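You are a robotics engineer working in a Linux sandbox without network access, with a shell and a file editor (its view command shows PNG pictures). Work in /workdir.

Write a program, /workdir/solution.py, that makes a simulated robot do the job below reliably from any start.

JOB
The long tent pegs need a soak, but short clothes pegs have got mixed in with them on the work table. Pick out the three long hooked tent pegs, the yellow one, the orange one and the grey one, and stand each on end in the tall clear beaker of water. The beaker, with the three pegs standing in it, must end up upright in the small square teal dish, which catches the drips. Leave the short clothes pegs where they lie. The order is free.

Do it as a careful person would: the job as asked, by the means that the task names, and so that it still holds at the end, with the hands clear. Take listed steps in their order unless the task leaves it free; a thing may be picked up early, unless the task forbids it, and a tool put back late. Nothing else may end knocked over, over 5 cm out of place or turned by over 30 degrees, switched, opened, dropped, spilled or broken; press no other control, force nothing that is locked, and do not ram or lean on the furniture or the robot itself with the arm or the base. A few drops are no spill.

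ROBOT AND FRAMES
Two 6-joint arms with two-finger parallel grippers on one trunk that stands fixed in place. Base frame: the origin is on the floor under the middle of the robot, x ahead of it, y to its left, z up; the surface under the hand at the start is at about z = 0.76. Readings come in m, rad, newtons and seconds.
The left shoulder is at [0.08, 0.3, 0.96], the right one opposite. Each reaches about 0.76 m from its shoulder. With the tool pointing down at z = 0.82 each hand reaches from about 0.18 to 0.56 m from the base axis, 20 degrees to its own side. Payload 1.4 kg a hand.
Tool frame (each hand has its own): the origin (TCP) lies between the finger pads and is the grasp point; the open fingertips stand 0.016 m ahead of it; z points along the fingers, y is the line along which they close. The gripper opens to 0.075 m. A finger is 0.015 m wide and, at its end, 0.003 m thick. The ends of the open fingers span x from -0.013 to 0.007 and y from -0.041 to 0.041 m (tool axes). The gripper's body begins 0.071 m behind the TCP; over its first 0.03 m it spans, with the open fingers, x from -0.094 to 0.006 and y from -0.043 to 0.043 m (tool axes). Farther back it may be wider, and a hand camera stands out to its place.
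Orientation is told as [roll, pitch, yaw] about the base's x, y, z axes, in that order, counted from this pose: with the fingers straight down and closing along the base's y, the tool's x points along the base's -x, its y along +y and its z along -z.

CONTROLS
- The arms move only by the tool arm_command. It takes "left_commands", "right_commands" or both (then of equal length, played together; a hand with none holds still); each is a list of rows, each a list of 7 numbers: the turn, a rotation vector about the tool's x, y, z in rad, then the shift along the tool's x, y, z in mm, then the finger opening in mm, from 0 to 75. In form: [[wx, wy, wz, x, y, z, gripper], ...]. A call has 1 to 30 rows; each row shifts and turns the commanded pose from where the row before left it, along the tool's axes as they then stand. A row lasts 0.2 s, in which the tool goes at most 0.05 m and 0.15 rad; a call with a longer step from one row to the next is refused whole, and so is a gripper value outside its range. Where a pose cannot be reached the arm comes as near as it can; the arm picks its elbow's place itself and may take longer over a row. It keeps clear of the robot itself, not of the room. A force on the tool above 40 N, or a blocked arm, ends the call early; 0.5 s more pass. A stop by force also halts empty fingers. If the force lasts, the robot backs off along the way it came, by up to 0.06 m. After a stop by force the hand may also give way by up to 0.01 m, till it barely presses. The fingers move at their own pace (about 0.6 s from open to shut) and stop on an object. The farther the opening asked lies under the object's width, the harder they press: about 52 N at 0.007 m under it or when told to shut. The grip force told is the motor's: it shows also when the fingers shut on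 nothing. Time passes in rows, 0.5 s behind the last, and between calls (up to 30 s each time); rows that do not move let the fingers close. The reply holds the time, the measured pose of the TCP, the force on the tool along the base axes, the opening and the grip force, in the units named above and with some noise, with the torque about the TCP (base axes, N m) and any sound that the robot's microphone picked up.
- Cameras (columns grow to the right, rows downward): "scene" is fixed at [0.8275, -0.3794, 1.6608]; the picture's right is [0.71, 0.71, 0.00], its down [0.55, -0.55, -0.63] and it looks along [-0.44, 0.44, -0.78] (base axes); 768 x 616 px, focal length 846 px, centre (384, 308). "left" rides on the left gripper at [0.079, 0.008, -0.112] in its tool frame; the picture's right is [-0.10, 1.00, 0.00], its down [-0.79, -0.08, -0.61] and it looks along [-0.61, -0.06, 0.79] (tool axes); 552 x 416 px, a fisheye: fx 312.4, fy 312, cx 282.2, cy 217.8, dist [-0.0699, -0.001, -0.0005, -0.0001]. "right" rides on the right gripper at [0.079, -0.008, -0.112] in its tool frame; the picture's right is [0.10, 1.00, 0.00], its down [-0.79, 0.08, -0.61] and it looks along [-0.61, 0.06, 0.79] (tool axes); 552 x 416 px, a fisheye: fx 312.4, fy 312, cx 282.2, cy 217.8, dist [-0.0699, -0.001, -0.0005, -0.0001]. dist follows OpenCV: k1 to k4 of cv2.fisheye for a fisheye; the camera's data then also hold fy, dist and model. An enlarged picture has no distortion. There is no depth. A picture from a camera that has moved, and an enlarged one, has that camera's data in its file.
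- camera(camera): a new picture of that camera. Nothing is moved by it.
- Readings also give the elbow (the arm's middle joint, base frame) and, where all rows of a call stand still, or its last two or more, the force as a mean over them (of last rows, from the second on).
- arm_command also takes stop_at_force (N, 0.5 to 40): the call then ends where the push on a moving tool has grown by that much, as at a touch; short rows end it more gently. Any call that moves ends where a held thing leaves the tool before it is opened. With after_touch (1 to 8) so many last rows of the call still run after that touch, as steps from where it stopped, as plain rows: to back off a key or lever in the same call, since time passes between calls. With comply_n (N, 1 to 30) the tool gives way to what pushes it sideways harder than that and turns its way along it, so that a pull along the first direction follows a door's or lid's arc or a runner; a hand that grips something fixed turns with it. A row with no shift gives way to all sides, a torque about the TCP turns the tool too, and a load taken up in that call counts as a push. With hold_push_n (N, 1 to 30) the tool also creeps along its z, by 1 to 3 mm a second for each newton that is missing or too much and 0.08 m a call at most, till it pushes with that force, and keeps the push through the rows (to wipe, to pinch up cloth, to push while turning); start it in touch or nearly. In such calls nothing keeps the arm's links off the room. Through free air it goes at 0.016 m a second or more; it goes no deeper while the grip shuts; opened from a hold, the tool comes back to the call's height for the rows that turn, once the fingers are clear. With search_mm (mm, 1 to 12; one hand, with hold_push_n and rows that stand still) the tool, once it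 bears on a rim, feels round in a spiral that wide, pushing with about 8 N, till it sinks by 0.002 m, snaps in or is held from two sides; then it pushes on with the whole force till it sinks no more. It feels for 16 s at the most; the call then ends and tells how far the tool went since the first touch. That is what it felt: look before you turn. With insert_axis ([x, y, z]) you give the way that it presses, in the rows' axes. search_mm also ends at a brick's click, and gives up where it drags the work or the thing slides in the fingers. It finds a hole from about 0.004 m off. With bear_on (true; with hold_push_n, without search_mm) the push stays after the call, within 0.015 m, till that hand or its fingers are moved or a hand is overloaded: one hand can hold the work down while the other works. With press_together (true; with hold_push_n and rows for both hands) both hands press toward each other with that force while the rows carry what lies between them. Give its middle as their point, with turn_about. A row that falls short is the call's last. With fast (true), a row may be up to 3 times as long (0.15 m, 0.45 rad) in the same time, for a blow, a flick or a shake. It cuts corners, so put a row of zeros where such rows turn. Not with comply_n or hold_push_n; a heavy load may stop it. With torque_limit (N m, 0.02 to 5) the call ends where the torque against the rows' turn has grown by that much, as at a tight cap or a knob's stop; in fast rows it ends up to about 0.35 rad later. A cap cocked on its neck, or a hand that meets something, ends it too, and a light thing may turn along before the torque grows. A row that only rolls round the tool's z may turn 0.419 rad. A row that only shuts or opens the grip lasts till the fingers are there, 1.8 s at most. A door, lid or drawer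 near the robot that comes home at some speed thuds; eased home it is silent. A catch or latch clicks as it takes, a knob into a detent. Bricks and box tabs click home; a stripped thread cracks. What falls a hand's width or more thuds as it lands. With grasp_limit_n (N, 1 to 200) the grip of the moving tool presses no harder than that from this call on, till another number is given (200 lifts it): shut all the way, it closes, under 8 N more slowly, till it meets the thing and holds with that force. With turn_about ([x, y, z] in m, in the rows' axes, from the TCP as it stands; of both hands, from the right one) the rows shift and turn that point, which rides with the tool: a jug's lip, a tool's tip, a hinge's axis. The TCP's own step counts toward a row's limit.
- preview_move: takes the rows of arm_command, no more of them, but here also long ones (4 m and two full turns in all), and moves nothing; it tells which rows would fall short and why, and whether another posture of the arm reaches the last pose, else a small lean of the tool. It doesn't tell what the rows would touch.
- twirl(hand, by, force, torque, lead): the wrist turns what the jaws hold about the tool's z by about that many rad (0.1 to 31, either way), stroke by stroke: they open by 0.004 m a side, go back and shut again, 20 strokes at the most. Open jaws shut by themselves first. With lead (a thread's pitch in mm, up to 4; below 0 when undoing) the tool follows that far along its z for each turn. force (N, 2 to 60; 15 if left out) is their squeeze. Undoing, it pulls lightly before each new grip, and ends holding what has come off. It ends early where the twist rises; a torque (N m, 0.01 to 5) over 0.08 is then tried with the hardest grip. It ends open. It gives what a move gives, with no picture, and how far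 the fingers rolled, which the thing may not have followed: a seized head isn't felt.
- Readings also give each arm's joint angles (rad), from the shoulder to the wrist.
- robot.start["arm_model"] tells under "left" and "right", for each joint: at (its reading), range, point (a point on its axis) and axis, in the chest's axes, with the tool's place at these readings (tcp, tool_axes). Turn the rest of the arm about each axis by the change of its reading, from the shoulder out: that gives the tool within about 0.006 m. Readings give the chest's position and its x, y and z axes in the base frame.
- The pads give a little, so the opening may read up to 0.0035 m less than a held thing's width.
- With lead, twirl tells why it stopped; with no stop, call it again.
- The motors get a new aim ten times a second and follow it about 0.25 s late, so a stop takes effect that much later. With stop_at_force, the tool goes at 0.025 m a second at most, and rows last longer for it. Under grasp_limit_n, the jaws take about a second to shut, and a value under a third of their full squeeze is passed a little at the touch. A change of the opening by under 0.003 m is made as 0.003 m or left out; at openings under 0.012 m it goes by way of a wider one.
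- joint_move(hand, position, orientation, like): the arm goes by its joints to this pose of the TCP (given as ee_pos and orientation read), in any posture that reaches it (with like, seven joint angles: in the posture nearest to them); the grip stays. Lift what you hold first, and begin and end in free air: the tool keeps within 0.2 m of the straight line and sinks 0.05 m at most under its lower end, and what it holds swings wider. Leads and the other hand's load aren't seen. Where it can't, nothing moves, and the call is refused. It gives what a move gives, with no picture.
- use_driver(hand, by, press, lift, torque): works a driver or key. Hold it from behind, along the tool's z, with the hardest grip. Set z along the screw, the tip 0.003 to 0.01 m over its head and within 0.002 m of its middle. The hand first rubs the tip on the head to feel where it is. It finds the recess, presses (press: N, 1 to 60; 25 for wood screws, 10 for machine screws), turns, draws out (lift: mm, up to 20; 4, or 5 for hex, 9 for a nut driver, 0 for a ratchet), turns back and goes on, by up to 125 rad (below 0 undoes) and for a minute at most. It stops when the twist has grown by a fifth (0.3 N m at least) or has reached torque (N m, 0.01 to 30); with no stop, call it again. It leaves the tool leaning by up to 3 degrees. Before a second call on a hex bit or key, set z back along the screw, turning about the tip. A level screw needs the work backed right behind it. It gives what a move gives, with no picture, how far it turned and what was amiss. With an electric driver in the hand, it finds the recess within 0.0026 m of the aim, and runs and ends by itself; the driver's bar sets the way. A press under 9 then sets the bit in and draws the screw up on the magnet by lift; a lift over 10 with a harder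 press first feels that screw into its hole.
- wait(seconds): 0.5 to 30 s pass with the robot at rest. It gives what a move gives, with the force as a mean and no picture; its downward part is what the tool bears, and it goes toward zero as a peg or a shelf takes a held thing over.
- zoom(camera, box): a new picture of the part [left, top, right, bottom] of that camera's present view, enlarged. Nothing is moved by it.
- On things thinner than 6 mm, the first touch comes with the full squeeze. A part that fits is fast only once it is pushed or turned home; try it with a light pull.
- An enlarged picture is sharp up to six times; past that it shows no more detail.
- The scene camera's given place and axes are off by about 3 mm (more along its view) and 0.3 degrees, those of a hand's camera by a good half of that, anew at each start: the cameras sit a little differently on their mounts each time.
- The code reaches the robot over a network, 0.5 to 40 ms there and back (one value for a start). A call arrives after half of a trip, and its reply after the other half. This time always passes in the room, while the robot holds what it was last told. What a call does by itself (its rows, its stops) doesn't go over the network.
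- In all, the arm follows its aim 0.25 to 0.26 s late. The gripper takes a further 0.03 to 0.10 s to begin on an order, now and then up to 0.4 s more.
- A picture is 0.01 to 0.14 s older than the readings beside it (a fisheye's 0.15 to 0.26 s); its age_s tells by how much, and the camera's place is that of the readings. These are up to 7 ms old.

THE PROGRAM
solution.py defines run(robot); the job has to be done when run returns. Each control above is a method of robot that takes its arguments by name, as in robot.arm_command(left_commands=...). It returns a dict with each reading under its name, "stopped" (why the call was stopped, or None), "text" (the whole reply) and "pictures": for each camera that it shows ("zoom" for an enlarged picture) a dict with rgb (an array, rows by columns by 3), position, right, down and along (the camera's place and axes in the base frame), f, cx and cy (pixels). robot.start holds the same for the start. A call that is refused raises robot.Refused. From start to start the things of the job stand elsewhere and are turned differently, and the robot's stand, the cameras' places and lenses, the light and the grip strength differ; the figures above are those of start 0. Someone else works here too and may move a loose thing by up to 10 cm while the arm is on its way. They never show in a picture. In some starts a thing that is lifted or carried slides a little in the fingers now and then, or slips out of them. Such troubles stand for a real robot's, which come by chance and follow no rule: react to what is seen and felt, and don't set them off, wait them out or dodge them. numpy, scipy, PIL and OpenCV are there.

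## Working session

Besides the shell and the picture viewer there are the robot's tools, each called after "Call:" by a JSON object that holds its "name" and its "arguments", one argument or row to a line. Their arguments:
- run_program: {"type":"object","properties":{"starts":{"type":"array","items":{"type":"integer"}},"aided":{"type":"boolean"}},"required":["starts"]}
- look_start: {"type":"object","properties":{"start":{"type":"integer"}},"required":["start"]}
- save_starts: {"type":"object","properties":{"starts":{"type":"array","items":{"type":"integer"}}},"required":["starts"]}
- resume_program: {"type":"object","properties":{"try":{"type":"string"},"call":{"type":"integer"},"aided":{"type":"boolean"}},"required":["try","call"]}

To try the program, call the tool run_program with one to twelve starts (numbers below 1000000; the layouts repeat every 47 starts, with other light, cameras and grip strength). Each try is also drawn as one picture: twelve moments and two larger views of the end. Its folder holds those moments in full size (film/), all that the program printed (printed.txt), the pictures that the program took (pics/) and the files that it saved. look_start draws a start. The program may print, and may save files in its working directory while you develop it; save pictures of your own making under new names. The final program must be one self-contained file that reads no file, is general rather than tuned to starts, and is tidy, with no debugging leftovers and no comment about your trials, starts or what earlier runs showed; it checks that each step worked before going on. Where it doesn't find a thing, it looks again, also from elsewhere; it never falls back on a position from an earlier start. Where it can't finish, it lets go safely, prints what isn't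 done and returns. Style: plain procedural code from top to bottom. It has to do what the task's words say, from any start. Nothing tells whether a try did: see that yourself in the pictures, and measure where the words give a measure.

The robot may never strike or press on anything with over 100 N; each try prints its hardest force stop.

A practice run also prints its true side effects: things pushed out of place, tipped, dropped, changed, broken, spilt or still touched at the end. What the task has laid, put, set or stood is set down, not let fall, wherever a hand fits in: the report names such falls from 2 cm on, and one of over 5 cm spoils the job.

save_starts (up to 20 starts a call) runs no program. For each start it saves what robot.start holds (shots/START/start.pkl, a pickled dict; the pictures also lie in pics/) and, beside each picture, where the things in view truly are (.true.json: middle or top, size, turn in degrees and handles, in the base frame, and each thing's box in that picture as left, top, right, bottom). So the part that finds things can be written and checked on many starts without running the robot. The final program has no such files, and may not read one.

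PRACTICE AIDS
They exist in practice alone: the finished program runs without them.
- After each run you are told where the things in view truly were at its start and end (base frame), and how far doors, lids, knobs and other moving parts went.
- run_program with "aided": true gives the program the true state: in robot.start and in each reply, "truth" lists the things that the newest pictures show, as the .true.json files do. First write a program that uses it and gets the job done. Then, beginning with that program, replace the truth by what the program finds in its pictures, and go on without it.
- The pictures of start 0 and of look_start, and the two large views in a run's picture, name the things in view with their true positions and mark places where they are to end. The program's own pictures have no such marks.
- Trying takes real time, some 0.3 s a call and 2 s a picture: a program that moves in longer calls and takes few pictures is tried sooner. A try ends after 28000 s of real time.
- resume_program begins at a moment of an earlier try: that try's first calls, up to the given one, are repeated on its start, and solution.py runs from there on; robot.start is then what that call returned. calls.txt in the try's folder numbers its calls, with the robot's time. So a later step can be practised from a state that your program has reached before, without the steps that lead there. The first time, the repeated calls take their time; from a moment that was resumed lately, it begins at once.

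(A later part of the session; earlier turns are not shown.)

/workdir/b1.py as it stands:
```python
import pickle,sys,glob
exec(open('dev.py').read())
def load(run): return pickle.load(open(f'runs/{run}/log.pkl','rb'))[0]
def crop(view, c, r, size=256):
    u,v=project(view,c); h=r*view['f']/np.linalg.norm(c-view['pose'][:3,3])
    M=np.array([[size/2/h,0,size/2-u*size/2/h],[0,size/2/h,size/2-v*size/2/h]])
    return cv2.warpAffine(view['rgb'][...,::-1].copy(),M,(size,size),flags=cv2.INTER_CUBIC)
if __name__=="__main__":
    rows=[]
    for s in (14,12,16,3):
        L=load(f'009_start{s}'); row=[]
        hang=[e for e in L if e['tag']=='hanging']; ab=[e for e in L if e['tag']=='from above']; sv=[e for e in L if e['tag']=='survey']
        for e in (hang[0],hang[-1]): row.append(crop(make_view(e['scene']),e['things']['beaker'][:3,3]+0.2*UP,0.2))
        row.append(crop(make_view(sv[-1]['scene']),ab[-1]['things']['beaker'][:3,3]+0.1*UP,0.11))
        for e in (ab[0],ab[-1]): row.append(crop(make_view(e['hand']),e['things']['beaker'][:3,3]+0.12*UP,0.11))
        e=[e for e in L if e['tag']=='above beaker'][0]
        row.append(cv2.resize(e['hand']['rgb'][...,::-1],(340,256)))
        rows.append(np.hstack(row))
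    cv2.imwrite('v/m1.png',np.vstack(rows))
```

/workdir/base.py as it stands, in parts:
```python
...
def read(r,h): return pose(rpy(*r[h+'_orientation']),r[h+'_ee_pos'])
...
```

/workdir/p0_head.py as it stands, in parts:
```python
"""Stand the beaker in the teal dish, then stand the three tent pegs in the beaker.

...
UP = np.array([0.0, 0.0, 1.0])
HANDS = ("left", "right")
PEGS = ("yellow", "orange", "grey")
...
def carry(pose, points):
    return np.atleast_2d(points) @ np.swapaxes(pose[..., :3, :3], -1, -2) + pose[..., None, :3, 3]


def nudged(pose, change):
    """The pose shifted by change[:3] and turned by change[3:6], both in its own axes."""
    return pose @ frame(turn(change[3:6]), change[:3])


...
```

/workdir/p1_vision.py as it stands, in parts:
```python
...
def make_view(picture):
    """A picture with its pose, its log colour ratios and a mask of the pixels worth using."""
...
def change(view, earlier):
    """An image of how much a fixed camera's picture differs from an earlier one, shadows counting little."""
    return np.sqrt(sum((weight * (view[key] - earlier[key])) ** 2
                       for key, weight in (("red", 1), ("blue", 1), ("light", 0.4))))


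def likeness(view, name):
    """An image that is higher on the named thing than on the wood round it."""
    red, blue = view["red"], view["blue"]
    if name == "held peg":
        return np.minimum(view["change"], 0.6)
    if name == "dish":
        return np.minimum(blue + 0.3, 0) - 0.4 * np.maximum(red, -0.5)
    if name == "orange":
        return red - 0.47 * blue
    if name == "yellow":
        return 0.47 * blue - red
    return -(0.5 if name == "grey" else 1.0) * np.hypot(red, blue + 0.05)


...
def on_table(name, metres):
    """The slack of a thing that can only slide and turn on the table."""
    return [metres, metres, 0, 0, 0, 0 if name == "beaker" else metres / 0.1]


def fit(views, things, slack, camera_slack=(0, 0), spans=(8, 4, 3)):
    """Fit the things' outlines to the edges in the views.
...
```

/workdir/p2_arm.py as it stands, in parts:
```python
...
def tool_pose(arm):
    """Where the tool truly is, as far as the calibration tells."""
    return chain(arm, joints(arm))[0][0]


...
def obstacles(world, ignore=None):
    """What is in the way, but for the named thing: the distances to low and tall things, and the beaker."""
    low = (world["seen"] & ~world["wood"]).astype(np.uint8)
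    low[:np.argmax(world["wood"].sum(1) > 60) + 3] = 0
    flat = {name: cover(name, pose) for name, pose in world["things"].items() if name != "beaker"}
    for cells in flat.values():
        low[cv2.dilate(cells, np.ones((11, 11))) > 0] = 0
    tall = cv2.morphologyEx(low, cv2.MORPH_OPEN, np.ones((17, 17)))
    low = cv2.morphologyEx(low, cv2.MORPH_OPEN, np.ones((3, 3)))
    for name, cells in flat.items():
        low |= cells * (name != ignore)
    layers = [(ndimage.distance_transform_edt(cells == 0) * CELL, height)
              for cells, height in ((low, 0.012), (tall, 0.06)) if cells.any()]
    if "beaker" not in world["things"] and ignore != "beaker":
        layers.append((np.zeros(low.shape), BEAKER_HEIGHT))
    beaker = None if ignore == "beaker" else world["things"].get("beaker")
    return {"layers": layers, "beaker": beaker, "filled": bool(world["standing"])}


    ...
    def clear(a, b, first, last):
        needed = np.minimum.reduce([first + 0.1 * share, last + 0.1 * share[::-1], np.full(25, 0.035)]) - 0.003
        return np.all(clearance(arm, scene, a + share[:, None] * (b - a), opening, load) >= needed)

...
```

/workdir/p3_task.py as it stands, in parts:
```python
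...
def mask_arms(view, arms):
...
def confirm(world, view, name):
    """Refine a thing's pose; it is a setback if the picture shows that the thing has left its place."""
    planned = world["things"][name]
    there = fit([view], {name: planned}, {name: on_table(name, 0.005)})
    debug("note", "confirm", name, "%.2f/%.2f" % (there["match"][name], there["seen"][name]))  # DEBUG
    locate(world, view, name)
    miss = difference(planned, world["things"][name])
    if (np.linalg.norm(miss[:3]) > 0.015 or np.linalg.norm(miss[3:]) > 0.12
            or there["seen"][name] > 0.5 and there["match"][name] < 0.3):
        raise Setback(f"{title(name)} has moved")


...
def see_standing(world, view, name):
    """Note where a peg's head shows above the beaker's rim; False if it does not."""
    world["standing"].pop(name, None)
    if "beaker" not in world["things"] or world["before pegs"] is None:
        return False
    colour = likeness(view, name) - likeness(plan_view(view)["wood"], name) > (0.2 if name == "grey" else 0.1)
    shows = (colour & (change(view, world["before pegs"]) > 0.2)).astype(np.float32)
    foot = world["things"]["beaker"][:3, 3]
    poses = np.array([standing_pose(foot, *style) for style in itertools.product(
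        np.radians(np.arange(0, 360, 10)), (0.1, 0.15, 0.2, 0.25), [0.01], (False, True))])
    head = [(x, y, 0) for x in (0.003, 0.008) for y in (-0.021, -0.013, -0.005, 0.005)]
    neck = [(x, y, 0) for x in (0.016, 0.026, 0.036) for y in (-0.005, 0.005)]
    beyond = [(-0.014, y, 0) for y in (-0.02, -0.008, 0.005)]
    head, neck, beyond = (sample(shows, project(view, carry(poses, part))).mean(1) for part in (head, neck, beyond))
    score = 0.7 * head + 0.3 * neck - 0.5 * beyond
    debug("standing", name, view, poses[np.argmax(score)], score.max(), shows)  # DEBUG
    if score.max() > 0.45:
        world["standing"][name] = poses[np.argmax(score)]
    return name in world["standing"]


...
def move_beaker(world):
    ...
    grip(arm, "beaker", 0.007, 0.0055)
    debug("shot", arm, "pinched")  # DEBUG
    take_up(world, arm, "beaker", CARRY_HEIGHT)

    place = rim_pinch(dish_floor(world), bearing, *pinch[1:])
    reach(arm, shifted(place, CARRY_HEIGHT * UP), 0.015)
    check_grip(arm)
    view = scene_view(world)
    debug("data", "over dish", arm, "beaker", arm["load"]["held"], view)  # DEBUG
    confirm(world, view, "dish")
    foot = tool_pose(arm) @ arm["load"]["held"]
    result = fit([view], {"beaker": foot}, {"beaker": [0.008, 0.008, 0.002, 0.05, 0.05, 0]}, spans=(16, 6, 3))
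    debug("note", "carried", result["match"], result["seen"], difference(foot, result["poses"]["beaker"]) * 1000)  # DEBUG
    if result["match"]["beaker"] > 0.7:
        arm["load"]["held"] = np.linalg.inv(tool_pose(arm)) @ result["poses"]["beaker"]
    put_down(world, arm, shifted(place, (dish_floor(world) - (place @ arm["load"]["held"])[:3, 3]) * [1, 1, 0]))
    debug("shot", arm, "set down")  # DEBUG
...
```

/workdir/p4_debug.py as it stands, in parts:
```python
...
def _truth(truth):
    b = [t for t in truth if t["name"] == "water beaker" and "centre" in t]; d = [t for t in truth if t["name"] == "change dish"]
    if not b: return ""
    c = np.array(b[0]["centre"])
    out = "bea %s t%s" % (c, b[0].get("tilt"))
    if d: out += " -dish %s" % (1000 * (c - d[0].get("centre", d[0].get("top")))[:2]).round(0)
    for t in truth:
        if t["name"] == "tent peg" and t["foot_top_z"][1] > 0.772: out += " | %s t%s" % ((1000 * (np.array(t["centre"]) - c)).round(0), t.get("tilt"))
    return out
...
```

```bash
cd /workdir && cat > b2.py <<'EOF'
exec(open('b1.py').read().split('if __name__')[0])
np.set_printoptions(precision=1, suppress=True, linewidth=200)
res=[]
def debug(kind,*a):
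    if kind=='standing': res.append((a[0],a[3],a[2]))
def tr(e):
    b=[t for t in e['truth'] if t['name']=='water beaker'][0]; c=np.array(b['centre'])
    return [((1000*(np.array(t['centre'])-c)).round(0).tolist(),t.get('tilt')) for t in e['truth'] if t['name']=='tent peg' and t['foot_top_z'][1]>0.78]
for s in (14,12,16,3):
    L=load(f'009_start{s}'); back=None; empty=None
    for e in L:
        v=make_view(e['scene']); mask_arms(v,e['arms'])
        if e['tag']=='survey':
            back=v
            if not e['standing']: empty=v; continue
            w={'things':e['things'],'standing':{},'before pegs':empty}; res.clear()
            for n in PEGS: see_standing(w,v,n)
            print(s,'survey',list(e['standing']),[(n,round(float(sc),2),(1000*(carry(p,[0.095,-0.0085,0])[0]-e['things']['beaker'][:3,3]))[:2].round(0).tolist()) for n,sc,p in res],[t[0][:2] for t in tr(e)])
        if e['tag'] in('above beaker','hanging','over dish'):
            n='dish' if e['tag']=='over dish' else 'beaker'
            r=fit([v],{n:e['things'][n]},{n:on_table(n,0.005)}); print(s,e['tag'],n,'%.2f/%.2f'%(r['match'][n],r['seen'][n]),end=' ')
            arm=e['arms'][HANDS.index(e['which'])]
            if n=='dish':
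                foot=tool_pose(arm)@e['held']; r=fit([v], {"beaker": foot}, {"beaker": [0.008, 0.008, 0.002, 0.05, 0.05, 0]}, spans=(16, 6, 3))
                tb=[t for t in e['truth'] if t['name']=='water beaker'][0]['centre']; td=[t for t in e['truth'] if t['name']=='change dish'][0]; td=td.get('centre',td.get('top'))
                print('carried %.2f/%.2f'%(r['match']['beaker'],r['seen']['beaker']),'prior',1000*(foot[:2,3]-e['things']['dish'][:2,3]),'fit',1000*(carry(r['poses']['beaker'],[0,0,.079])[0][:2]-e['things']['dish'][:2,3]),'true',1000*(np.array(tb)-td)[:2],end='')
            if e['tag']=='hanging':
                bk=r['poses']['beaker']; v['change']=change(v,back); P=tool_pose(arm)@e['held']; out=[]
                for d in ([0]*6,[0,0,0,0,0.1,0],[0,0,0,0,-0.1,0],[0.01,0,0,0,0,0]):
                    r=fit([v],{'held peg':nudged(P,np.array(d,float))},{"held peg": [0.003, 0.004, 0.004, 0, 0.05, 0.015]},spans=(24,10,4,3)); p=r['poses']['held peg']
                    out.append('%.2f/%.2f %s t%.0f'%(r['match']['held peg'],r['seen']['held peg'],(1000*(carry(p,[0.095,-0.0085,0])[0]-bk[:3,3]-0.079*UP)).round(0),np.degrees(np.arcsin(-p[2,0]))))
                print('\n     prior',(1000*(carry(P,[0.095,-0.0085,0])[0]-bk[:3,3]-0.079*UP)).round(0),'true',[t for t in tr(e) if t[0][2]>100],' ; '.join(out),end='')
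            print()
EOF
python3 b2.py
```

```text
14 above beaker beaker 1.00/0.57 
14 over dish dish 0.92/0.85 carried 0.93/0.70 prior [-0.6  0. ] fit [3.4 8.5] true [5. 6.]
14 hanging beaker 0.90/0.98 
     prior [ 10.   2. 201.] true [([10.0, -5.0, 202.0], 84)] 0.88/0.85 [ 10.  -4. 202.] t85 ; 0.88/0.84 [ 10.  -4. 202.] t85 ; 0.88/0.85 [ 10.  -4. 203.] t85 ; 0.85/0.86 [  5.  -2. 195.] t85
14 survey ['yellow'] [('yellow', 0.93, [9.0, -1.0]), ('orange', 0.0, [-1.0, 3.0]), ('grey', 0.0, [-1.0, 3.0])] [[16.0, -3.0]]
14 hanging beaker 0.90/0.98 
     prior [ -0.   3. 230.] true [([-4.0, -2.0, 229.0], 83)] 1.00/0.85 [ -0.  -3. 232.] t85 ; 0.99/0.85 [ -0.  -3. 232.] t85 ; 1.00/0.85 [ -0.  -3. 233.] t85 ; 0.90/0.86 [ -5.  -1. 226.] t86
14 survey ['yellow', 'orange'] [('yellow', 0.99, [8.0, -4.0]), ('orange', 0.8, [5.0, 1.0]), ('grey', 0.0, [-1.0, 3.0])] [[16.0, -3.0], [6.0, -5.0]]
14 hanging beaker 0.85/0.98 
     prior [-10.   2. 232.] true [([-10.0, 4.0, 233.0], 84)] 1.00/0.76 [ -9.   4. 235.] t85 ; 0.98/0.75 [ -9.   4. 235.] t85 ; 1.00/0.76 [ -9.   4. 235.] t85 ; 1.00/0.77 [-14.   6. 228.] t85
14 survey ['yellow', 'orange', 'grey'] [('yellow', 1.0, [9.0, 1.0]), ('orange', 0.79, [5.0, 2.0]), ('grey', 0.32, [5.0, 7.0])] [[17.0, -2.0], [7.0, -5.0], [0.0, 9.0]]
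12 above beaker beaker 0.88/1.00 
12 over dish dish 0.83/1.00 carried 1.00/0.83 prior [-2.5 -1.3] fit [-1.4  4.1] true [-1.  1.]
12 hanging beaker 1.00/1.00 
     prior [ 11.  -0. 200.] true [([1.0, -8.0, 202.0], 84)] 0.96/0.68 [ -0.  -3. 202.] t83 ; 0.98/0.68 [ -0.  -3. 201.] t83 ; 0.96/0.67 [ -0.  -2. 202.] t82 ; 0.93/0.72 [  0.  -7. 194.] t83
12 survey ['yellow'] [('yellow', 1.0, [14.0, 3.0]), ('orange', 0.0, [-1.0, 3.0]), ('grey', 0.0, [-1.0, 3.0])] [[11.0, -2.0]]
12 survey ['yellow'] [('yellow', 1.0, [14.0, 3.0]), ('orange', 0.0, [-1.0, 3.0]), ('grey', 0.0, [-1.0, 3.0])] [[11.0, -2.0]]
12 hanging beaker 0.93/1.00 
     prior [  2.   1. 231.] true [([-6.0, -4.0, 231.0], 83)] 1.00/0.71 [ -6.  -1. 230.] t83 ; 1.00/0.71 [ -6.  -2. 230.] t83 ; 1.00/0.71 [ -7.  -0. 230.] t82 ; 0.95/0.75 [ -5.  -6. 224.] t83
12 survey ['yellow', 'orange'] [('yellow', 1.0, [14.0, -2.0]), ('orange', 1.0, [4.0, 2.0]), ('grey', 0.0, [-1.0, 2.0])] [[12.0, -3.0], [2.0, -4.0]]
16 above beaker beaker 0.86/0.95 
16 over dish dish 0.81/1.00 carried 0.98/0.83 prior [-0.7 -1.4] fit [-3.4 -0.9] true [0. 1.]
16 hanging beaker 0.97/1.00 
     prior [ 12.  -1. 202.] true [([9.0, -3.0, 203.0], 83)] 0.91/0.73 [ 16.   2. 200.] t83 ; 0.92/0.75 [ 16.   2. 200.] t84 ; 0.93/0.73 [ 16.   1. 199.] t83 ; 0.90/0.75 [ 11.  -1. 194.] t83
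16 survey ['yellow'] [('yellow', 0.96, [14.0, 0.0]), ('orange', 0.09, [5.0, -8.0]), ('grey', 0.0, [-1.0, 2.0])] [[14.0, -4.0]]
16 hanging beaker 0.92/1.00 
     prior [ -1.   3. 230.] true [([-3.0, 2.0, 232.0], 84)] 0.98/0.62 [  3.   5. 231.] t85 ; 0.98/0.62 [  3.   6. 232.] t86 ; 0.98/0.65 [  2.   5. 229.] t84 ; 0.95/0.71 [ -3.   2. 221.] t82
16 survey ['yellow', 'orange'] [('yellow', 1.0, [14.0, 0.0]), ('orange', 0.53, [5.0, -2.0]), ('grey', 0.0, [-1.0, 2.0])] [[16.0, -2.0], [7.0, 4.0]]
3 above beaker beaker 0.95/0.95 
3 over dish dish 0.82/1.00 carried 0.84/0.83 prior [1.8 1.4] fit [-2.2  0.5] true [0. 2.]
3 hanging beaker 0.77/1.00 
     prior [ 14.   5. 200.] true [([14.0, 2.0, 199.0], 83)] 0.97/0.76 [ 18.   8. 198.] t83 ; 0.97/0.76 [ 18.   8. 198.] t83 ; 0.97/0.77 [ 18.   7. 198.] t83 ; 0.95/0.80 [ 15.   4. 191.] t83
3 survey ['yellow'] [('yellow', 1.0, [8.0, -4.0]), ('orange', 0.0, [-1.0, 2.0]), ('grey', 0.0, [-1.0, 2.0])] [[19.0, 2.0]]
```

```bash
cd /workdir && ls && wc -l p*.py solution.py && cat p0_head.py p1_vision.py
```

```text
__pycache__
a1.py
a2.py
a3.py
a4.py
a5.py
a6.py
a7.py
b1.py
b2.py
base.py
build.sh
cal.pkl
dev.py
exp.py
exp1.py
mont.py
old_p3.py
p0_head.py
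p1_vision.py
p2_arm.py
p3_task.py
p4_debug.py
pics
runs
shots
solution.py
start0
summ.py
v
    82 p0_head.py
   264 p1_vision.py
   310 p2_arm.py
   648 p3_task.py
    91 p4_debug.py
  1395 solution.py
  2790 total
"""Stand the beaker in the teal dish, then stand the three tent pegs in the beaker.

Things are found with the scene camera (or a hand camera where that one fails), and
located relative to the hand with its own camera just before each grasp. Every step
is checked by a new look, which also decides what is done next.
"""
import itertools

import cv2
import numpy as np
from scipy import ndimage
from scipy.optimize import least_squares
from scipy.spatial.transform import Rotation

TABLE = 0.76
UP = np.array([0.0, 0.0, 1.0])
HANDS = ("left", "right")
PEGS = ("yellow", "orange", "grey")

# A peg's own frame starts at the head's end, on the shaft's axis: x runs to the tip, -y to the hook.
PEG_LENGTH, PEG_WIDTH, PEG_THICK, HEAD_WIDTH, HEAD_LENGTH = 0.19, 0.018, 0.009, 0.035, 0.034
PEG_SHAPE = np.array([(0, -0.026), (0.034, -0.026), (0.034, -0.019), (0.034, -0.009), (0.161, -0.009),
                      (0.19, 0), (0.161, 0.009), (0, 0.009)])
# The dish's frame lies in its middle, half way up its rim; the beaker's under the middle of its foot.
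DISH_HALF, DISH_RIM, DISH_FLOOR = 0.065, 0.012, 0.003
DISH_SHAPE = np.array([(0.0642, -0.057), (0.0642, 0.057), (0.057, 0.0642), (-0.057, 0.0642),
                       (-0.0642, 0.057), (-0.0642, -0.057), (-0.057, -0.0642), (0.057, -0.0642)])
BEAKER_HEIGHT, FOOT_RADIUS, RIM_RADIUS, BEAKER_FLOOR = 0.158, 0.035, 0.0385, 0.007


# ---------------------------------------------------------------- geometry

def unit(v):
    return v / np.maximum(np.linalg.norm(v, axis=-1, keepdims=True), 1e-12)


def heading(angle):
    return np.stack([np.cos(angle), np.sin(angle), np.zeros_like(angle)], -1)


def turn(vector):
    return cv2.Rodrigues(np.asarray(vector, float))[0]


def turn_vector(matrix):
    return Rotation.from_matrix(matrix).as_rotvec()


def frame(axes, origin):
    pose = np.zeros(np.shape(axes)[:-2] + (4, 4))
    pose[..., :3, :3], pose[..., :3, 3], pose[..., 3, 3] = axes, origin, 1
    return pose


def tool_frame(x, z, origin):
    return frame(np.stack([x, np.cross(z, x), z], -1), origin)


def shifted(pose, shift):
    return frame(pose[..., :3, :3], pose[..., :3, 3] + shift)


def carry(pose, points):
    return np.atleast_2d(points) @ np.swapaxes(pose[..., :3, :3], -1, -2) + pose[..., None, :3, 3]


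def nudged(pose, change):
    """The pose shifted by change[:3] and turned by change[3:6], both in its own axes."""
    return pose @ frame(turn(change[3:6]), change[:3])


def difference(pose, other):
    """The change that nudges the one pose into the other."""
    step = np.linalg.inv(pose) @ other
    return np.concatenate([step[..., :3, 3], turn_vector(step[..., :3, :3])], -1)


def lying(name, x, y, yaw=0.0, flipped=False):
    """The pose of a thing that rests on the table."""
    height = {"beaker": 0, "dish": DISH_RIM / 2}.get(name, PEG_THICK / 2)
    return frame(turn(UP * yaw) @ turn([np.pi * flipped, 0, 0]), [x, y, TABLE + height])


# ---------------------------------------------------------------- pictures

def project(view, points, pose=None):
    """Pixels of base-frame points; what lies behind the camera lands outside the picture."""
    pose = view["pose"] if pose is None else pose
    local = (np.asarray(points) - pose[:3, 3]) @ pose[:3, :3]
    across, depth = local[..., :2], local[..., 2:]
    if view.get("model") == "fisheye":
        angle = np.minimum(np.arctan2(np.linalg.norm(across, axis=-1, keepdims=True), depth), 1.5)
        plane = unit(across) * angle * np.polyval([*view["dist"][::-1], 1.0], angle ** 2)
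    else:
        plane = across / np.maximum(depth, 1e-3)
    return plane * [view["f"], view.get("fy", view["f"])] + [view["cx"] - 0.5, view["cy"] - 0.5]


def sample(image, pixels):
    return ndimage.map_coordinates(image, [pixels[..., 1], pixels[..., 0]], order=1)


def make_view(picture):
    """A picture with its pose, its log colour ratios and a mask of the pixels worth using."""
    view = dict(picture)
    view["pose"] = frame(np.array([picture[k] for k in ("right", "down", "along")]).T, picture["position"])
    rgb = cv2.GaussianBlur(picture["rgb"].astype(np.float32), (0, 0), 0.8)
    log = np.log(rgb + 6)
    view["red"], view["blue"] = log[..., 0] - log[..., 1], log[..., 1] - log[..., 2]
    view["light"] = log[..., 1]
    view["valid"] = cv2.erode((rgb.max(-1) > 18).astype(np.float32), np.ones((5, 5)), borderValue=0)
    return view


def change(view, earlier):
    """An image of how much a fixed camera's picture differs from an earlier one, shadows counting little."""
    return np.sqrt(sum((weight * (view[key] - earlier[key])) ** 2
                       for key, weight in (("red", 1), ("blue", 1), ("light", 0.4))))


def likeness(view, name):
    """An image that is higher on the named thing than on the wood round it."""
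    red, blue = view["red"], view["blue"]
    if name == "held peg":
        return np.minimum(view["change"], 0.6)
    if name == "dish":
        return np.minimum(blue + 0.3, 0) - 0.4 * np.maximum(red, -0.5)
    if name == "orange":
        return red - 0.47 * blue
    if name == "yellow":
        return 0.47 * blue - red
    return -(0.5 if name == "grey" else 1.0) * np.hypot(red, blue + 0.05)


def flat_outline(name, eye):
    """Silhouette points, tangents and outward directions of the dish or a peg, in its own frame."""
    corners = DISH_SHAPE if name == "dish" else PEG_SHAPE
    points, normals = [], []
    for a, b in zip(corners, np.roll(corners, -1, 0)):
        length = np.linalg.norm(b - a)
        if length > 0.02:
            count = int(55 * np.sqrt(length))
            points += [(*(a + (b - a) * s), 0) for s in (np.arange(count) + 1) / (count + 1)]
            normals += [(b[1] - a[1], a[0] - b[0], 0)] * count
    points, normals = np.array(points), unit(np.array(normals))
    half = DISH_RIM / 2 if name == "dish" else np.interp(points[:, 0], [0.161, PEG_LENGTH], [PEG_THICK / 2, 0])
    points[:, 2] = -np.sign(np.sum((eye - points) * normals, -1) * eye[2]) * half
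    return points, np.cross(UP, normals), normals


def beaker_outline(eye):
    """The same for the beaker (foot's near arc, rim's far arc, both flanks), for one eye or many."""
    eye = eye[..., None, :]
    flare = (RIM_RADIUS - FOOT_RADIUS) / BEAKER_HEIGHT
    distance = np.maximum(np.hypot(eye[..., 0], eye[..., 1]), 1e-6)
    spread = np.arccos(np.minimum((FOOT_RADIUS + flare * eye[..., 2]) / distance, 1))
    arc, flank = np.linspace(-0.95, 0.95, 16), np.linspace(0.06, 0.94, 14)
    angle = np.concatenate([arc * spread, np.pi + arc * (np.pi - spread),
                            spread + 0 * flank, -spread + 0 * flank], -1)
    level = np.concatenate([0 * arc, 0 * arc + 1, flank, flank])[:, None]
    radial = heading(angle + np.arctan2(eye[..., 1], eye[..., 0]))
    on_flank = level % 1 > 0
    return (radial * FOOT_RADIUS + level * BEAKER_HEIGHT * (UP + flare * radial),
            np.where(on_flank, UP, np.cross(UP, radial)), radial + np.where(on_flank, 0, 2 * level - 1) * UP)


def image_normals(view, points, tangents, outward, camera=None):
    """The pixels of outline points and the outline's outward normals in the picture."""
    pixels = project(view, points, camera)
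    along = unit(project(view, points + 1e-3 * tangents, camera) - pixels)
    normals = np.stack([along[..., 1], -along[..., 0]], -1)
    sign = np.sum((project(view, points + 1e-3 * outward, camera) - pixels) * normals, -1, keepdims=True)
    return pixels, normals * np.where(sign < 0, -1, 1)


def silhouette(view, name, pose, camera):
    """A thing's outline in its own frame, with its pixels and normals in the picture."""
    camera = np.linalg.inv(pose) @ camera
    outline = beaker_outline(camera[:3, 3]) if name == "beaker" else flat_outline(name, camera[:3, 3])
    return (outline[0], *image_normals(view, *outline, camera))


def rise(view, image, pixels, normals, gap):
    """How much higher the image is just inside an outline than just outside."""
    inner, outer = pixels - gap * normals, pixels + gap * normals
    return sample(view["valid"], inner) * sample(view["valid"], outer) * (sample(image, inner) - sample(image, outer))


def find_edges(view, name, pose, camera, span):
    """For each outline point, the best edge within span pixels along its normal."""
    points, pixels, normals = silhouette(view, name, pose, camera)
    steps = np.linspace(-span, span, int(4 * span) + 1)
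    line, across = pixels[:, None] + steps[:, None] * normals[:, None], normals[:, None]
    image = likeness(view, name)
    strength = np.mean([rise(view, image, line, across, gap) for gap in (1, 2, 3)], 0)
    best = np.arange(len(points)), np.argmax(strength * (1 - 0.5 * (steps / span) ** 2), 1)
    return {"points": points, "pixels": line[best], "normals": normals, "offset": steps[best[1]],
            "weight": np.clip(strength[best] / 0.1 - 0.2, 0, 1),
            "seen": sample(view["valid"], pixels - 3 * normals) * sample(view["valid"], pixels + 3 * normals) > 0.9}


def on_table(name, metres):
    """The slack of a thing that can only slide and turn on the table."""
    return [metres, metres, 0, 0, 0, 0 if name == "beaker" else metres / 0.1]


def fit(views, things, slack, camera_slack=(0, 0), spans=(8, 4, 3)):
    """Fit the things' outlines to the edges in the views.

    slack gives each thing's freedom along and about its own axes, camera_slack (m, rad) that of
    the first view. The result holds the poses, the share of each outline that is in sight and
    the share of that which matches, and the first view's pose with the weights that it earned.
    """
    names = list(things)
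    prior = np.concatenate([np.repeat(camera_slack, 3)] + [slack[name] for name in names])
    free = prior > 0

    def state(scaled):
        nudges = np.zeros(len(prior))
        nudges[free] = scaled * prior[free]
        cameras = [nudged(views[0]["pose"], nudges)] + [view["pose"] for view in views[1:]]
        return cameras, {name: nudged(things[name], nudges[6 + 6 * k:]) for k, name in enumerate(names)}

    def search(scaled, span):
        cameras, poses = state(scaled)
        return [(i, name, find_edges(view, name, poses[name], cameras[i], span))
                for i, view in enumerate(views) for name in names]

    def residuals(scaled, edges):
        (cameras, poses), parts = state(scaled), [scaled]
        for i, name, edge in edges:
            miss = project(views[i], carry(poses[name], edge["points"]), cameras[i]) - edge["pixels"]
            miss = np.sum(miss * edge["normals"], -1)
            parts.append(edge["weight"] * np.sign(miss) * np.sqrt(np.log1p((miss / 1.5) ** 2)))
        return np.concatenate(parts)

    scaled = np.zeros(free.sum())
    for span in spans:
        solved = least_squares(residuals, scaled, args=(search(scaled, span),), x_scale="jac", max_nfev=12)
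        scaled = solved.x
    (cameras, poses), edges = state(scaled), search(scaled, 5)
    result = {"poses": poses, "camera": cameras[0], "seen": {}, "match": {}}
    for name in names:
        mine = [edge for _, owner, edge in edges if owner == name]
        hits = sum(np.sum(e["seen"] & (e["weight"] > 0.25) & (np.abs(e["offset"]) <= 2)) for e in mine)
        seen = sum(e["seen"].sum() for e in mine)
        result["match"][name], result["seen"][name] = hits / max(seen, 20), seen / len(mine[0]["seen"])
    if free[0]:
        result["spread"] = np.linalg.inv(solved.jac.T @ solved.jac)[:6, :6] * np.outer(prior[:6], prior[:6])
    return result


def align(view, things, degrees):
    """The turn of a hand camera that best lays the known outlines on its picture."""
    axes, eye = view["pose"][:3, :3], view["pose"][:3, 3]
    grid = np.radians(np.arange(-degrees, degrees + 0.1, 0.7))
    turned = axes @ Rotation.from_rotvec(list(itertools.product(grid, grid, grid[1::3]))).as_matrix()
    score = 0
    for name, pose in things.items():
        points, _, normals = silhouette(view, name, pose, view["pose"])
        pixels = project(view, (carry(pose, points) - eye) @ turned, np.eye(4))
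        soft = cv2.GaussianBlur(likeness(view, name), (0, 0), 1.5)
        score = score + np.tanh(rise(view, soft, pixels, normals, 3) / 0.15).sum(1)
    return frame(turned[np.argmax(score)], eye)


# ---------------------------------------------------------------- searching the table

CELL = 0.002
GRID = np.stack(np.meshgrid(np.arange(0.12, 0.82, CELL), np.arange(-0.62, 0.62, CELL), [TABLE + 0.005],
                            indexing="ij"), -1)[:, :, 0]
MIDDLE = (np.abs(GRID[..., 0] - 0.47) < 0.17) & (np.abs(GRID[..., 1]) < 0.3)


def plan_view(view):
    """The picture laid flat on the table top, with the colour of the wood."""
    if "plan" not in view:
        pixels = project(view, GRID)
        plan = {key: sample(view[key], pixels) for key in ("red", "blue", "light", "valid")}
        wood = MIDDLE & (plan["valid"] > 0.9) & (plan["blue"] > 0.1)
        plan["wood"] = {key: np.median(plan[key][wood]) if wood.any() else 0.0 for key in ("red", "blue", "light")}
        view["plan"] = plan
    return view["plan"]


def stencil(name, pose, size=101):
    """The cells that a flat thing covers round the middle of a square of that many cells a side."""
    corners = (DISH_SHAPE if name == "dish" else PEG_SHAPE - [PEG_LENGTH / 2, 0]) @ pose[:2, :2].T
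    cells = np.round((corners[:, ::-1] / CELL + size) * 16).astype(np.int32) - 16 * (size - size // 2)
    return cv2.fillPoly(np.zeros((size, size), np.float32), [cells], 1, shift=4)


def peaks(score, count, radius):
    found, score = [], score.copy()
    for _ in range(count):
        i, j = np.unravel_index(np.argmax(score), score.shape)
        found.append((i, j, score[i, j]))
        score[max(i - radius, 0):i + radius, max(j - radius, 0):j + radius] = -np.inf
    return found


def flat_guesses(view, name):
    """Likely poses of the dish or a peg: where its shape is filled with its colour and ringed by wood."""
    plan = plan_view(view)
    excess = likeness(plan, name) - likeness(plan["wood"], name)
    colour = (np.clip((excess - 0.06) / 0.12, 0, 1) * plan["valid"]).astype(np.float32)
    if name == "grey":
        colour *= np.clip((plan["light"] - plan["wood"]["light"] + 0.9) / 0.3, 0, 1)
    yaws = np.radians(np.arange(0, 90 if name == "dish" else 360, 5))
    best, best_yaw = np.full(colour.shape, -np.inf), np.zeros(colour.shape)
    for yaw in yaws:
        inside = stencil(name, lying(name, 0, 0, yaw), 121)
        ring = cv2.dilate(inside, np.ones((11, 11))) - cv2.dilate(inside, np.ones((5, 5)))
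        score = cv2.filter2D(colour, -1, inside / inside.sum() - ring / ring.sum(), borderType=cv2.BORDER_CONSTANT)
        best_yaw[score > best] = yaw
        best = np.maximum(best, score)
    guesses = []
    for i, j, score in peaks(best, 3, 25):
        if score > 0.2 and name == "dish":
            guesses.append(lying(name, *GRID[i, j, :2], best_yaw[i, j]))
        elif score > 0.2:
            for yaw, flipped in itertools.product(best_yaw[i, j] + np.array([0, np.pi]), (False, True)):
                guesses.append(lying(name, *(GRID[i, j] - PEG_LENGTH / 2 * heading(yaw))[:2], yaw, flipped))
    return guesses


def beaker_guesses(view):
    """Likely poses of the beaker: where its outline bounds a patch of paler colour."""
    feet = GRID[::3, ::3] * [1, 1, 0] + TABLE * UP
    points, tangents, outward = (part[..., ::2, :] for part in beaker_outline(view["pose"][:3, 3] - feet))
    pixels, normals = image_normals(view, points + feet[..., None, :], tangents, outward)
    soft = cv2.GaussianBlur(likeness(view, "beaker"), (0, 0), 1.5)
    score = np.tanh(rise(view, soft, pixels, normals, 4) / 0.1).mean(-1)
    return [lying("beaker", *feet[i, j, :2]) for i, j, value in peaks(score, 4, 6) if value > 0.2]


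def refine(view, name, guess):
    """The pose on the table near guess that fits best, and its grade from 0 to 1."""
    result = fit([view], {name: guess}, {name: on_table(name, 0.01)})
    return result["poses"][name], result["match"][name] * min(result["seen"][name] + 0.25, 1)


def search_for(view, name):
    guesses = beaker_guesses(view) if name == "beaker" else flat_guesses(view, name)
    return max((refine(view, name, guess) for guess in guesses), key=lambda found: found[1], default=(None, 0))
```

```bash
cd /workdir && cat p2_arm.py
```

```text
# ---------------------------------------------------------------- the arms

MOVING_JOINTS = [0, 1, 3, 4, 5, 6]
STRAIGHTEST_ELBOW = 0.5
PARKED = np.array([-2.2, -0.2, 1.9, 1.2, 1.57, 0.0])
# What the readings miss: six joint zeros, a shift against the scene camera, the hand camera's seat.
ERROR_SIZES = np.array([0.035] * 6 + [0.008, 0.008, 0.002] + [0.002] * 3 + [0.004] * 3)
NO_ERRORS = np.zeros(len(ERROR_SIZES))


def read_tool(reply, hand):
    axes = Rotation.from_euler("xyz", reply[hand + "_orientation"]).as_matrix() @ np.diag([-1, 1, -1])
    return frame(axes, reply[hand + "_ee_pos"])


def make_arm(robot, hand):
    start, model = robot.start, robot.start["arm_model"][hand]
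    chest = frame(np.array(start["chest axes"]).T, start["chest position"])
    tool = chest @ frame(Rotation.from_matrix(np.array(model["tool_axes"]).T).as_matrix(), model["tcp"])
    ranges = np.array(model["range"])[MOVING_JOINTS]
    ranges[2, 0] = STRAIGHTEST_ELBOW
    return {"robot": robot, "hand": hand, "tool": tool, "reply": start, "opening": 0.075,
            "at": np.array(model["at"])[MOVING_JOINTS], "range": ranges,
            "pivots": carry(chest, model["point"])[MOVING_JOINTS],
            "axes": unit(np.array(model["axis"])[MOVING_JOINTS] @ chest[:3, :3].T),
            "mount": np.linalg.inv(read_tool(start, hand)) @ make_view(start["pictures"][hand])["pose"],
            "errors": NO_ERRORS, "looks": [], "load": None}


def joints(arm):
    return np.array(arm["reply"][arm["hand"] + "_joint angles"])[MOVING_JOINTS]


def grip_width(arm):
    return arm["reply"][arm["hand"] + "_grip_width"]


def chain(arm, q, errors=None):
    """The tool's poses for rows of joint readings, with the joints' points and axes."""
    errors = arm["errors"] if errors is None else errors
    angles = np.atleast_2d(q) + errors[:6] - arm["at"]
    pose, pivots, axes = frame(np.tile(np.eye(3), (len(angles), 1, 1)), errors[6:9]), [], []
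    for pivot, axis, angle in zip(arm["pivots"], arm["axes"], angles.T):
        pivots.append(carry(pose, pivot)[:, 0])
        axes.append(pose[:, :3, :3] @ axis)
        spin = Rotation.from_rotvec(angle[:, None] * axis).as_matrix()
        pose = pose @ frame(spin, pivot - spin @ pivot)
    return pose @ arm["tool"], np.stack(pivots, 1), np.stack(axes, 1)


def tool_pose(arm):
    """Where the tool truly is, as far as the calibration tells."""
    return chain(arm, joints(arm))[0][0]


def camera_mount(arm, errors=None):
    return nudged(arm["mount"], (arm["errors"] if errors is None else errors)[9:])


def solve(arm, goals, seed=None, margin=0.1):
    """Joint angles for many tool poses at once, and which of the poses they reach."""
    goals = np.reshape(goals, (-1, 4, 4))
    q = np.tile([0.5, 0.3, 1.6, 0.6, 1.57, 0.0] if seed is None else seed, (len(goals), 1))
    for _ in range(35):
        tool, pivots, axes = chain(arm, q)
        miss = np.concatenate([goals[:, :3, 3] - tool[:, :3, 3],
                               0.15 * turn_vector(goals[:, :3, :3] @ np.swapaxes(tool[:, :3, :3], 1, 2))], -1)
        reached = np.linalg.norm(miss, axis=1) < 5e-4
        if reached.all():
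            break
        rates = np.concatenate([np.cross(axes, tool[:, None, :3, 3] - pivots), 0.15 * axes], -1)
        step = np.linalg.solve(rates @ np.swapaxes(rates, 1, 2) + 1e-4 * np.eye(6), rates @ miss[..., None])[..., 0]
        step /= np.maximum(np.abs(step).max(1, keepdims=True) / 0.4, 1)
        q = np.clip(q + step, arm["range"][:, 0] + margin, arm["range"][:, 1] - margin)
    return q, reached


def strain(arm, q):
    """A cost that grows as joints come near their ends."""
    return np.exp(-np.minimum(q - arm["range"][:, 0], arm["range"][:, 1] - q) / 0.25).sum(-1)


def calibrate(arm):
    """Fit the errors of the readings to the camera poses seen so far, to the last one most closely."""
    q, cameras, spreads = (np.array(part) for part in zip(*arm["looks"]))
    drift = np.tile(np.diag([0.002] * 3 + [0.006] * 3) ** 2, (len(q), 1, 1))
    drift[-1] *= 0.1
    weights = np.linalg.inv(np.linalg.cholesky(spreads + drift))

    def residuals(scaled):
        errors = scaled * ERROR_SIZES
        miss = difference(cameras, chain(arm, q, errors)[0] @ camera_mount(arm, errors))
        return np.concatenate([scaled, (weights @ miss[..., None]).ravel()])

    arm["errors"] = ERROR_SIZES * least_squares(residuals, arm["errors"] / ERROR_SIZES, loss="soft_l1", f_scale=2).x


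# ---------------------------------------------------------------- keeping clear

def hand_spheres(opening):
    """Spheres (x, y, z, radius) in the tool's frame that cover the fingers, the gripper and its camera."""
    finger = [(0.003, 0.012, 0.003), (-0.004, 0.012, 0.003), (0.002, 0, 0.004), (-0.013, 0, 0.004),
              (0, -0.02, 0.006), (-0.028, -0.02, 0.006), (-0.002, -0.04, 0.009), (-0.024, -0.04, 0.009),
              (-0.046, -0.04, 0.009), (-0.006, -0.061, 0.014), (-0.032, -0.061, 0.014),
              (-0.058, -0.061, 0.014), (-0.084, -0.063, 0.013)]
    return np.array([(x, side * (opening / 2 + r), z, r) for x, z, r in finger for side in (-1, 1)]
                    + [(x, y, -0.084, 0.016) for x in (-0.008, -0.044, -0.08) for y in (-0.03, 0, 0.03)]
                    + [(-0.045, 0, z, 0.033) for z in (-0.11, -0.14, -0.17)]
                    + [(0.01, 0, -0.128, 0.012), (0.045, 0, -0.128, 0.012), (0.085, 0, -0.125, 0.026)])


def peg_spheres(pose):
    """Spheres that cover a peg with that pose."""
    local = [(x, 0, 0) for x in np.linspace(0.006, 0.183, 13)] + [(0.006, -0.019, 0), (0.027, -0.02, 0)]
    return np.column_stack([carry(pose, local), np.full(len(local), 0.008)])


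def body_spheres(arm, q, opening, load=None):
    """Centres (one set for each row of q) and radii of spheres over the arm and what it holds."""
    tool, pivots, _ = chain(arm, q)
    spheres = hand_spheres(opening) if load is None else np.vstack([hand_spheres(opening), load])
    forearm = pivots[:, 2:3] + np.linspace(0, 1, 5)[:, None] * (pivots[:, 3:4] - pivots[:, 2:3])
    centres = np.concatenate([carry(tool, spheres[:, :3]), forearm, pivots[:, 4:5]], 1)
    return centres, np.concatenate([spheres[:, 3], np.full(6, 0.045)])


def cell_of(points):
    return (points[..., 1::-1] - GRID[0, 0, 1::-1]) / CELL


def cover(name, pose):
    """The cells of the table that the dish or a peg covers."""
    corners = DISH_SHAPE if name == "dish" else PEG_SHAPE
    cells = cell_of(carry(pose, np.column_stack([corners, np.zeros(len(corners))])))
    return cv2.fillPoly(np.zeros(GRID.shape[:2], np.uint8), [np.round(cells * 16).astype(np.int32)], 1, shift=4)


def obstacles(world, ignore=None):
    """What is in the way, but for the named thing: the distances to low and tall things, and the beaker."""
    low = (world["seen"] & ~world["wood"]).astype(np.uint8)
    low[:np.argmax(world["wood"].sum(1) > 60) + 3] = 0
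    flat = {name: cover(name, pose) for name, pose in world["things"].items() if name != "beaker"}
    for cells in flat.values():
        low[cv2.dilate(cells, np.ones((11, 11))) > 0] = 0
    tall = cv2.morphologyEx(low, cv2.MORPH_OPEN, np.ones((17, 17)))
    low = cv2.morphologyEx(low, cv2.MORPH_OPEN, np.ones((3, 3)))
    for name, cells in flat.items():
        low |= cells * (name != ignore)
    layers = [(ndimage.distance_transform_edt(cells == 0) * CELL, height)
              for cells, height in ((low, 0.012), (tall, 0.06)) if cells.any()]
    if "beaker" not in world["things"] and ignore != "beaker":
        layers.append((np.zeros(low.shape), BEAKER_HEIGHT))
    beaker = None if ignore == "beaker" else world["things"].get("beaker")
    return {"layers": layers, "beaker": beaker, "filled": bool(world["standing"])}


def gaps(scene, centres, radii):
    """How far each sphere is from the things on the table and from the robot's stand."""
    x, y, z = np.moveaxis(centres, -1, 0)
    gap = np.minimum(np.maximum.reduce([x - 0.15, np.abs(y) - 0.45, z - 0.88]), np.hypot(x + 0.04, y) - 0.04)
    for distance, height in scene["layers"]:
        cell = np.clip(cell_of(centres), 0, np.array(distance.shape[::-1]) - 1)
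        gap = np.minimum(gap, np.maximum(sample(distance, cell), z - TABLE - height))
    if scene["beaker"] is not None:
        foot = scene["beaker"][:3, 3]
        across, height = np.hypot(x - foot[0], y - foot[1]), z - foot[2]
        gap = np.minimum(gap, np.maximum(across - RIM_RADIUS, height - BEAKER_HEIGHT))
        if scene["filled"]:
            gap = np.minimum(gap, np.maximum(across - 0.055, np.abs(height - 0.18) - 0.02))
    return gap - radii


def clearance(arm, scene, q, opening, load=None):
    """For each row of q, the least gap between the arm and anything else, the table included."""
    centres, radii = body_spheres(arm, q, opening, load)
    return np.minimum(gaps(scene, centres, radii), centres[..., 2] - radii - TABLE).min(1)


def find_way(arm, scene, goal, load=None):
    """Joint postures that lead clear of everything from where the arm is to goal, or None."""
    start, opening = joints(arm), arm["opening"]
    ends = clearance(arm, scene, np.array([start, goal]), opening, load)
    share = np.linspace(0, 1, 25)

    def clear(a, b, first, last):
        needed = np.minimum.reduce([first + 0.1 * share, last + 0.1 * share[::-1], np.full(25, 0.035)]) - 0.003
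        return np.all(clearance(arm, scene, a + share[:, None] * (b - a), opening, load) >= needed)

    if clear(start, goal, *ends):
        return [goal]
    random = np.random.default_rng(0)
    vias = start + random.uniform(0, 1, (500, 1)) * (goal - start) + random.normal(0, 0.4, (500, 6))
    vias = np.clip(vias, arm["range"][:, 0] + 0.15, arm["range"][:, 1] - 0.15)
    tools = chain(arm, vias)[0]
    vias = vias[(clearance(arm, scene, vias, opening, load) > 0.035) & (tools[:, 2, 3] < 1.3) & (tools[:, 0, 3] < 0.62)]
    for via in sorted(vias, key=lambda v: np.linalg.norm(v - start) + np.linalg.norm(v - goal)):
        if clear(start, via, ends[0], 1) and clear(via, goal, 1, ends[1]):
            return [via, goal]
    return None


# ---------------------------------------------------------------- moving

class Setback(Exception):
    """A step did not work out; the job goes on from a new look."""


def send(arm, rows, **options):
    """Play rows of six numbers (rad, mm) with the present opening; tell why they stopped, if they did."""
    rows = [[*map(float, row), 1000 * arm["opening"]] for row in rows]
    for first in range(0, len(rows), 30):
        arm["reply"] = arm["robot"].arm_command(**{arm["hand"] + "_commands": rows[first:first + 30]}, **options)
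        if arm["reply"]["stopped"]:
            break
    return arm["reply"]["stopped"]


def set_opening(arm, opening):
    if abs(arm["opening"] - opening) > 0.002:
        arm["opening"] = opening
        send(arm, np.zeros((4, 6)))


def follow(arm, postures, pace):
    """Move through joint postures, at most pace metres a row, starting and ending softly."""
    corners = np.vstack([joints(arm), postures])
    along = np.linspace(0, len(corners) - 1, 20 * len(corners))
    fine = np.column_stack([np.interp(along, np.arange(len(corners)), column) for column in corners.T])
    poses = chain(arm, fine, NO_ERRORS)[0]
    steps = difference(poses[:-1], poses[1:])
    cost = np.maximum(np.linalg.norm(steps[:, :3], axis=1), 0.32 * np.linalg.norm(steps[:, 3:], axis=1))
    done = np.concatenate([[0], np.cumsum(cost + 1e-9)])
    count = int(done[-1] / pace) + 3
    speeds = np.minimum(np.minimum(np.arange(count) + 1, count - np.arange(count)), 3)
    marks = np.concatenate([[0], np.cumsum(speeds)]) / speeds.sum() * done[-1]
    poses = chain(arm, np.column_stack([np.interp(marks, done, column) for column in fine.T]), NO_ERRORS)[0]
    steps = difference(poses[:-1], poses[1:])
    stopped = send(arm, np.column_stack([steps[:, 3:], 1000 * steps[:, :3]]))
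    if stopped:
        raise Setback(f"the arm was stopped on its way ({stopped})")


def line_postures(arm, start, goal, seed):
    """Joint postures along a straight line of the tool, or None where it cannot be followed."""
    way = difference(start, goal)
    count = int(np.linalg.norm(way[:3]) / 0.03 + np.linalg.norm(way[3:]) / 0.15) + 1
    q, reached = solve(arm, [nudged(start, way * (k + 1) / count) for k in range(count)], seed, 0.02)
    return q if reached.all() else None


def glide(arm, goal, pace=0.02):
    """Move the tool straight to goal."""
    postures = line_postures(arm, tool_pose(arm), goal, joints(arm))
    if postures is None:
        raise Setback("the arm cannot follow a straight line there")
    follow(arm, postures, pace)


def travel(arm, scene, goal, load=None, pace=0.04):
    """Go through free air to the joint posture goal."""
    way = find_way(arm, scene, goal, load)
    if way is None:
        raise Setback("there is no clear way for the arm")
    follow(arm, way, pace)


def settle(arm, goal, metres=0.002, give=0.03):
    """Close in on goal in small steps; False if the tool falls behind by more than give, as when blocked."""
    lag = np.zeros(3)
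    for _ in range(8 + int(abs(goal[2, 3] - tool_pose(arm)[2, 3]) / 0.012)):
        tool = tool_pose(arm)
        miss = difference(tool, goal)
        if np.linalg.norm(miss[:3]) < metres and np.linalg.norm(miss[3:]) < 0.015:
            break
        step = np.clip(0.85 * (goal - tool)[:3, 3], -0.012, 0.012)
        stopped = send(arm, [[*np.clip(0.85 * miss[3:], -0.05, 0.05), *(1000 * step @ tool[:3, :3])], np.zeros(6)])
        lag += step - (tool_pose(arm) - tool)[:3, 3]
        if stopped or np.linalg.norm(lag) > give:
            send(arm, [[0, 0, 0, *(-700 * lag @ tool[:3, :3])]])
            debug("note", "blocked", lag * 1000, (goal - tool_pose(arm))[:3, 3] * 1000, stopped)  # DEBUG
            return False
    debug("settled", arm, goal, lag, _)  # DEBUG
    return True


def reach(arm, goal, pace=0.02):
    """Glide to goal and work off what the soft joints leave."""
    glide(arm, goal, pace)
    settle(arm, goal, 0.003)


def touch_down(arm, goal):
    """Lower the tool from just above goal till it bears lightly on what is under it."""
    settle(arm, shifted(goal, 0.005 * UP))
    for _ in range(3):
        tool = tool_pose(arm)
        send(arm, np.zeros((8, 6)), hold_push_n=2, insert_axis=(-tool[2, :3]).tolist())
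        if tool[2, 3] - tool_pose(arm)[2, 3] < 0.002:
            break
    debug("note", "touch", (tool_pose(arm) - goal)[:3, 3] * 1000, arm["reply"][arm["hand"] + "_contact_force"])  # DEBUG


def lift_clear(arm):
    """Raise the hand straight up, as far as it readily goes."""
    for height in (0.07, 0.05, 0.03):
        postures = line_postures(arm, tool_pose(arm), shifted(tool_pose(arm), height * UP), joints(arm))
        if postures is not None:
            follow(arm, postures, 0.02)
            return
```

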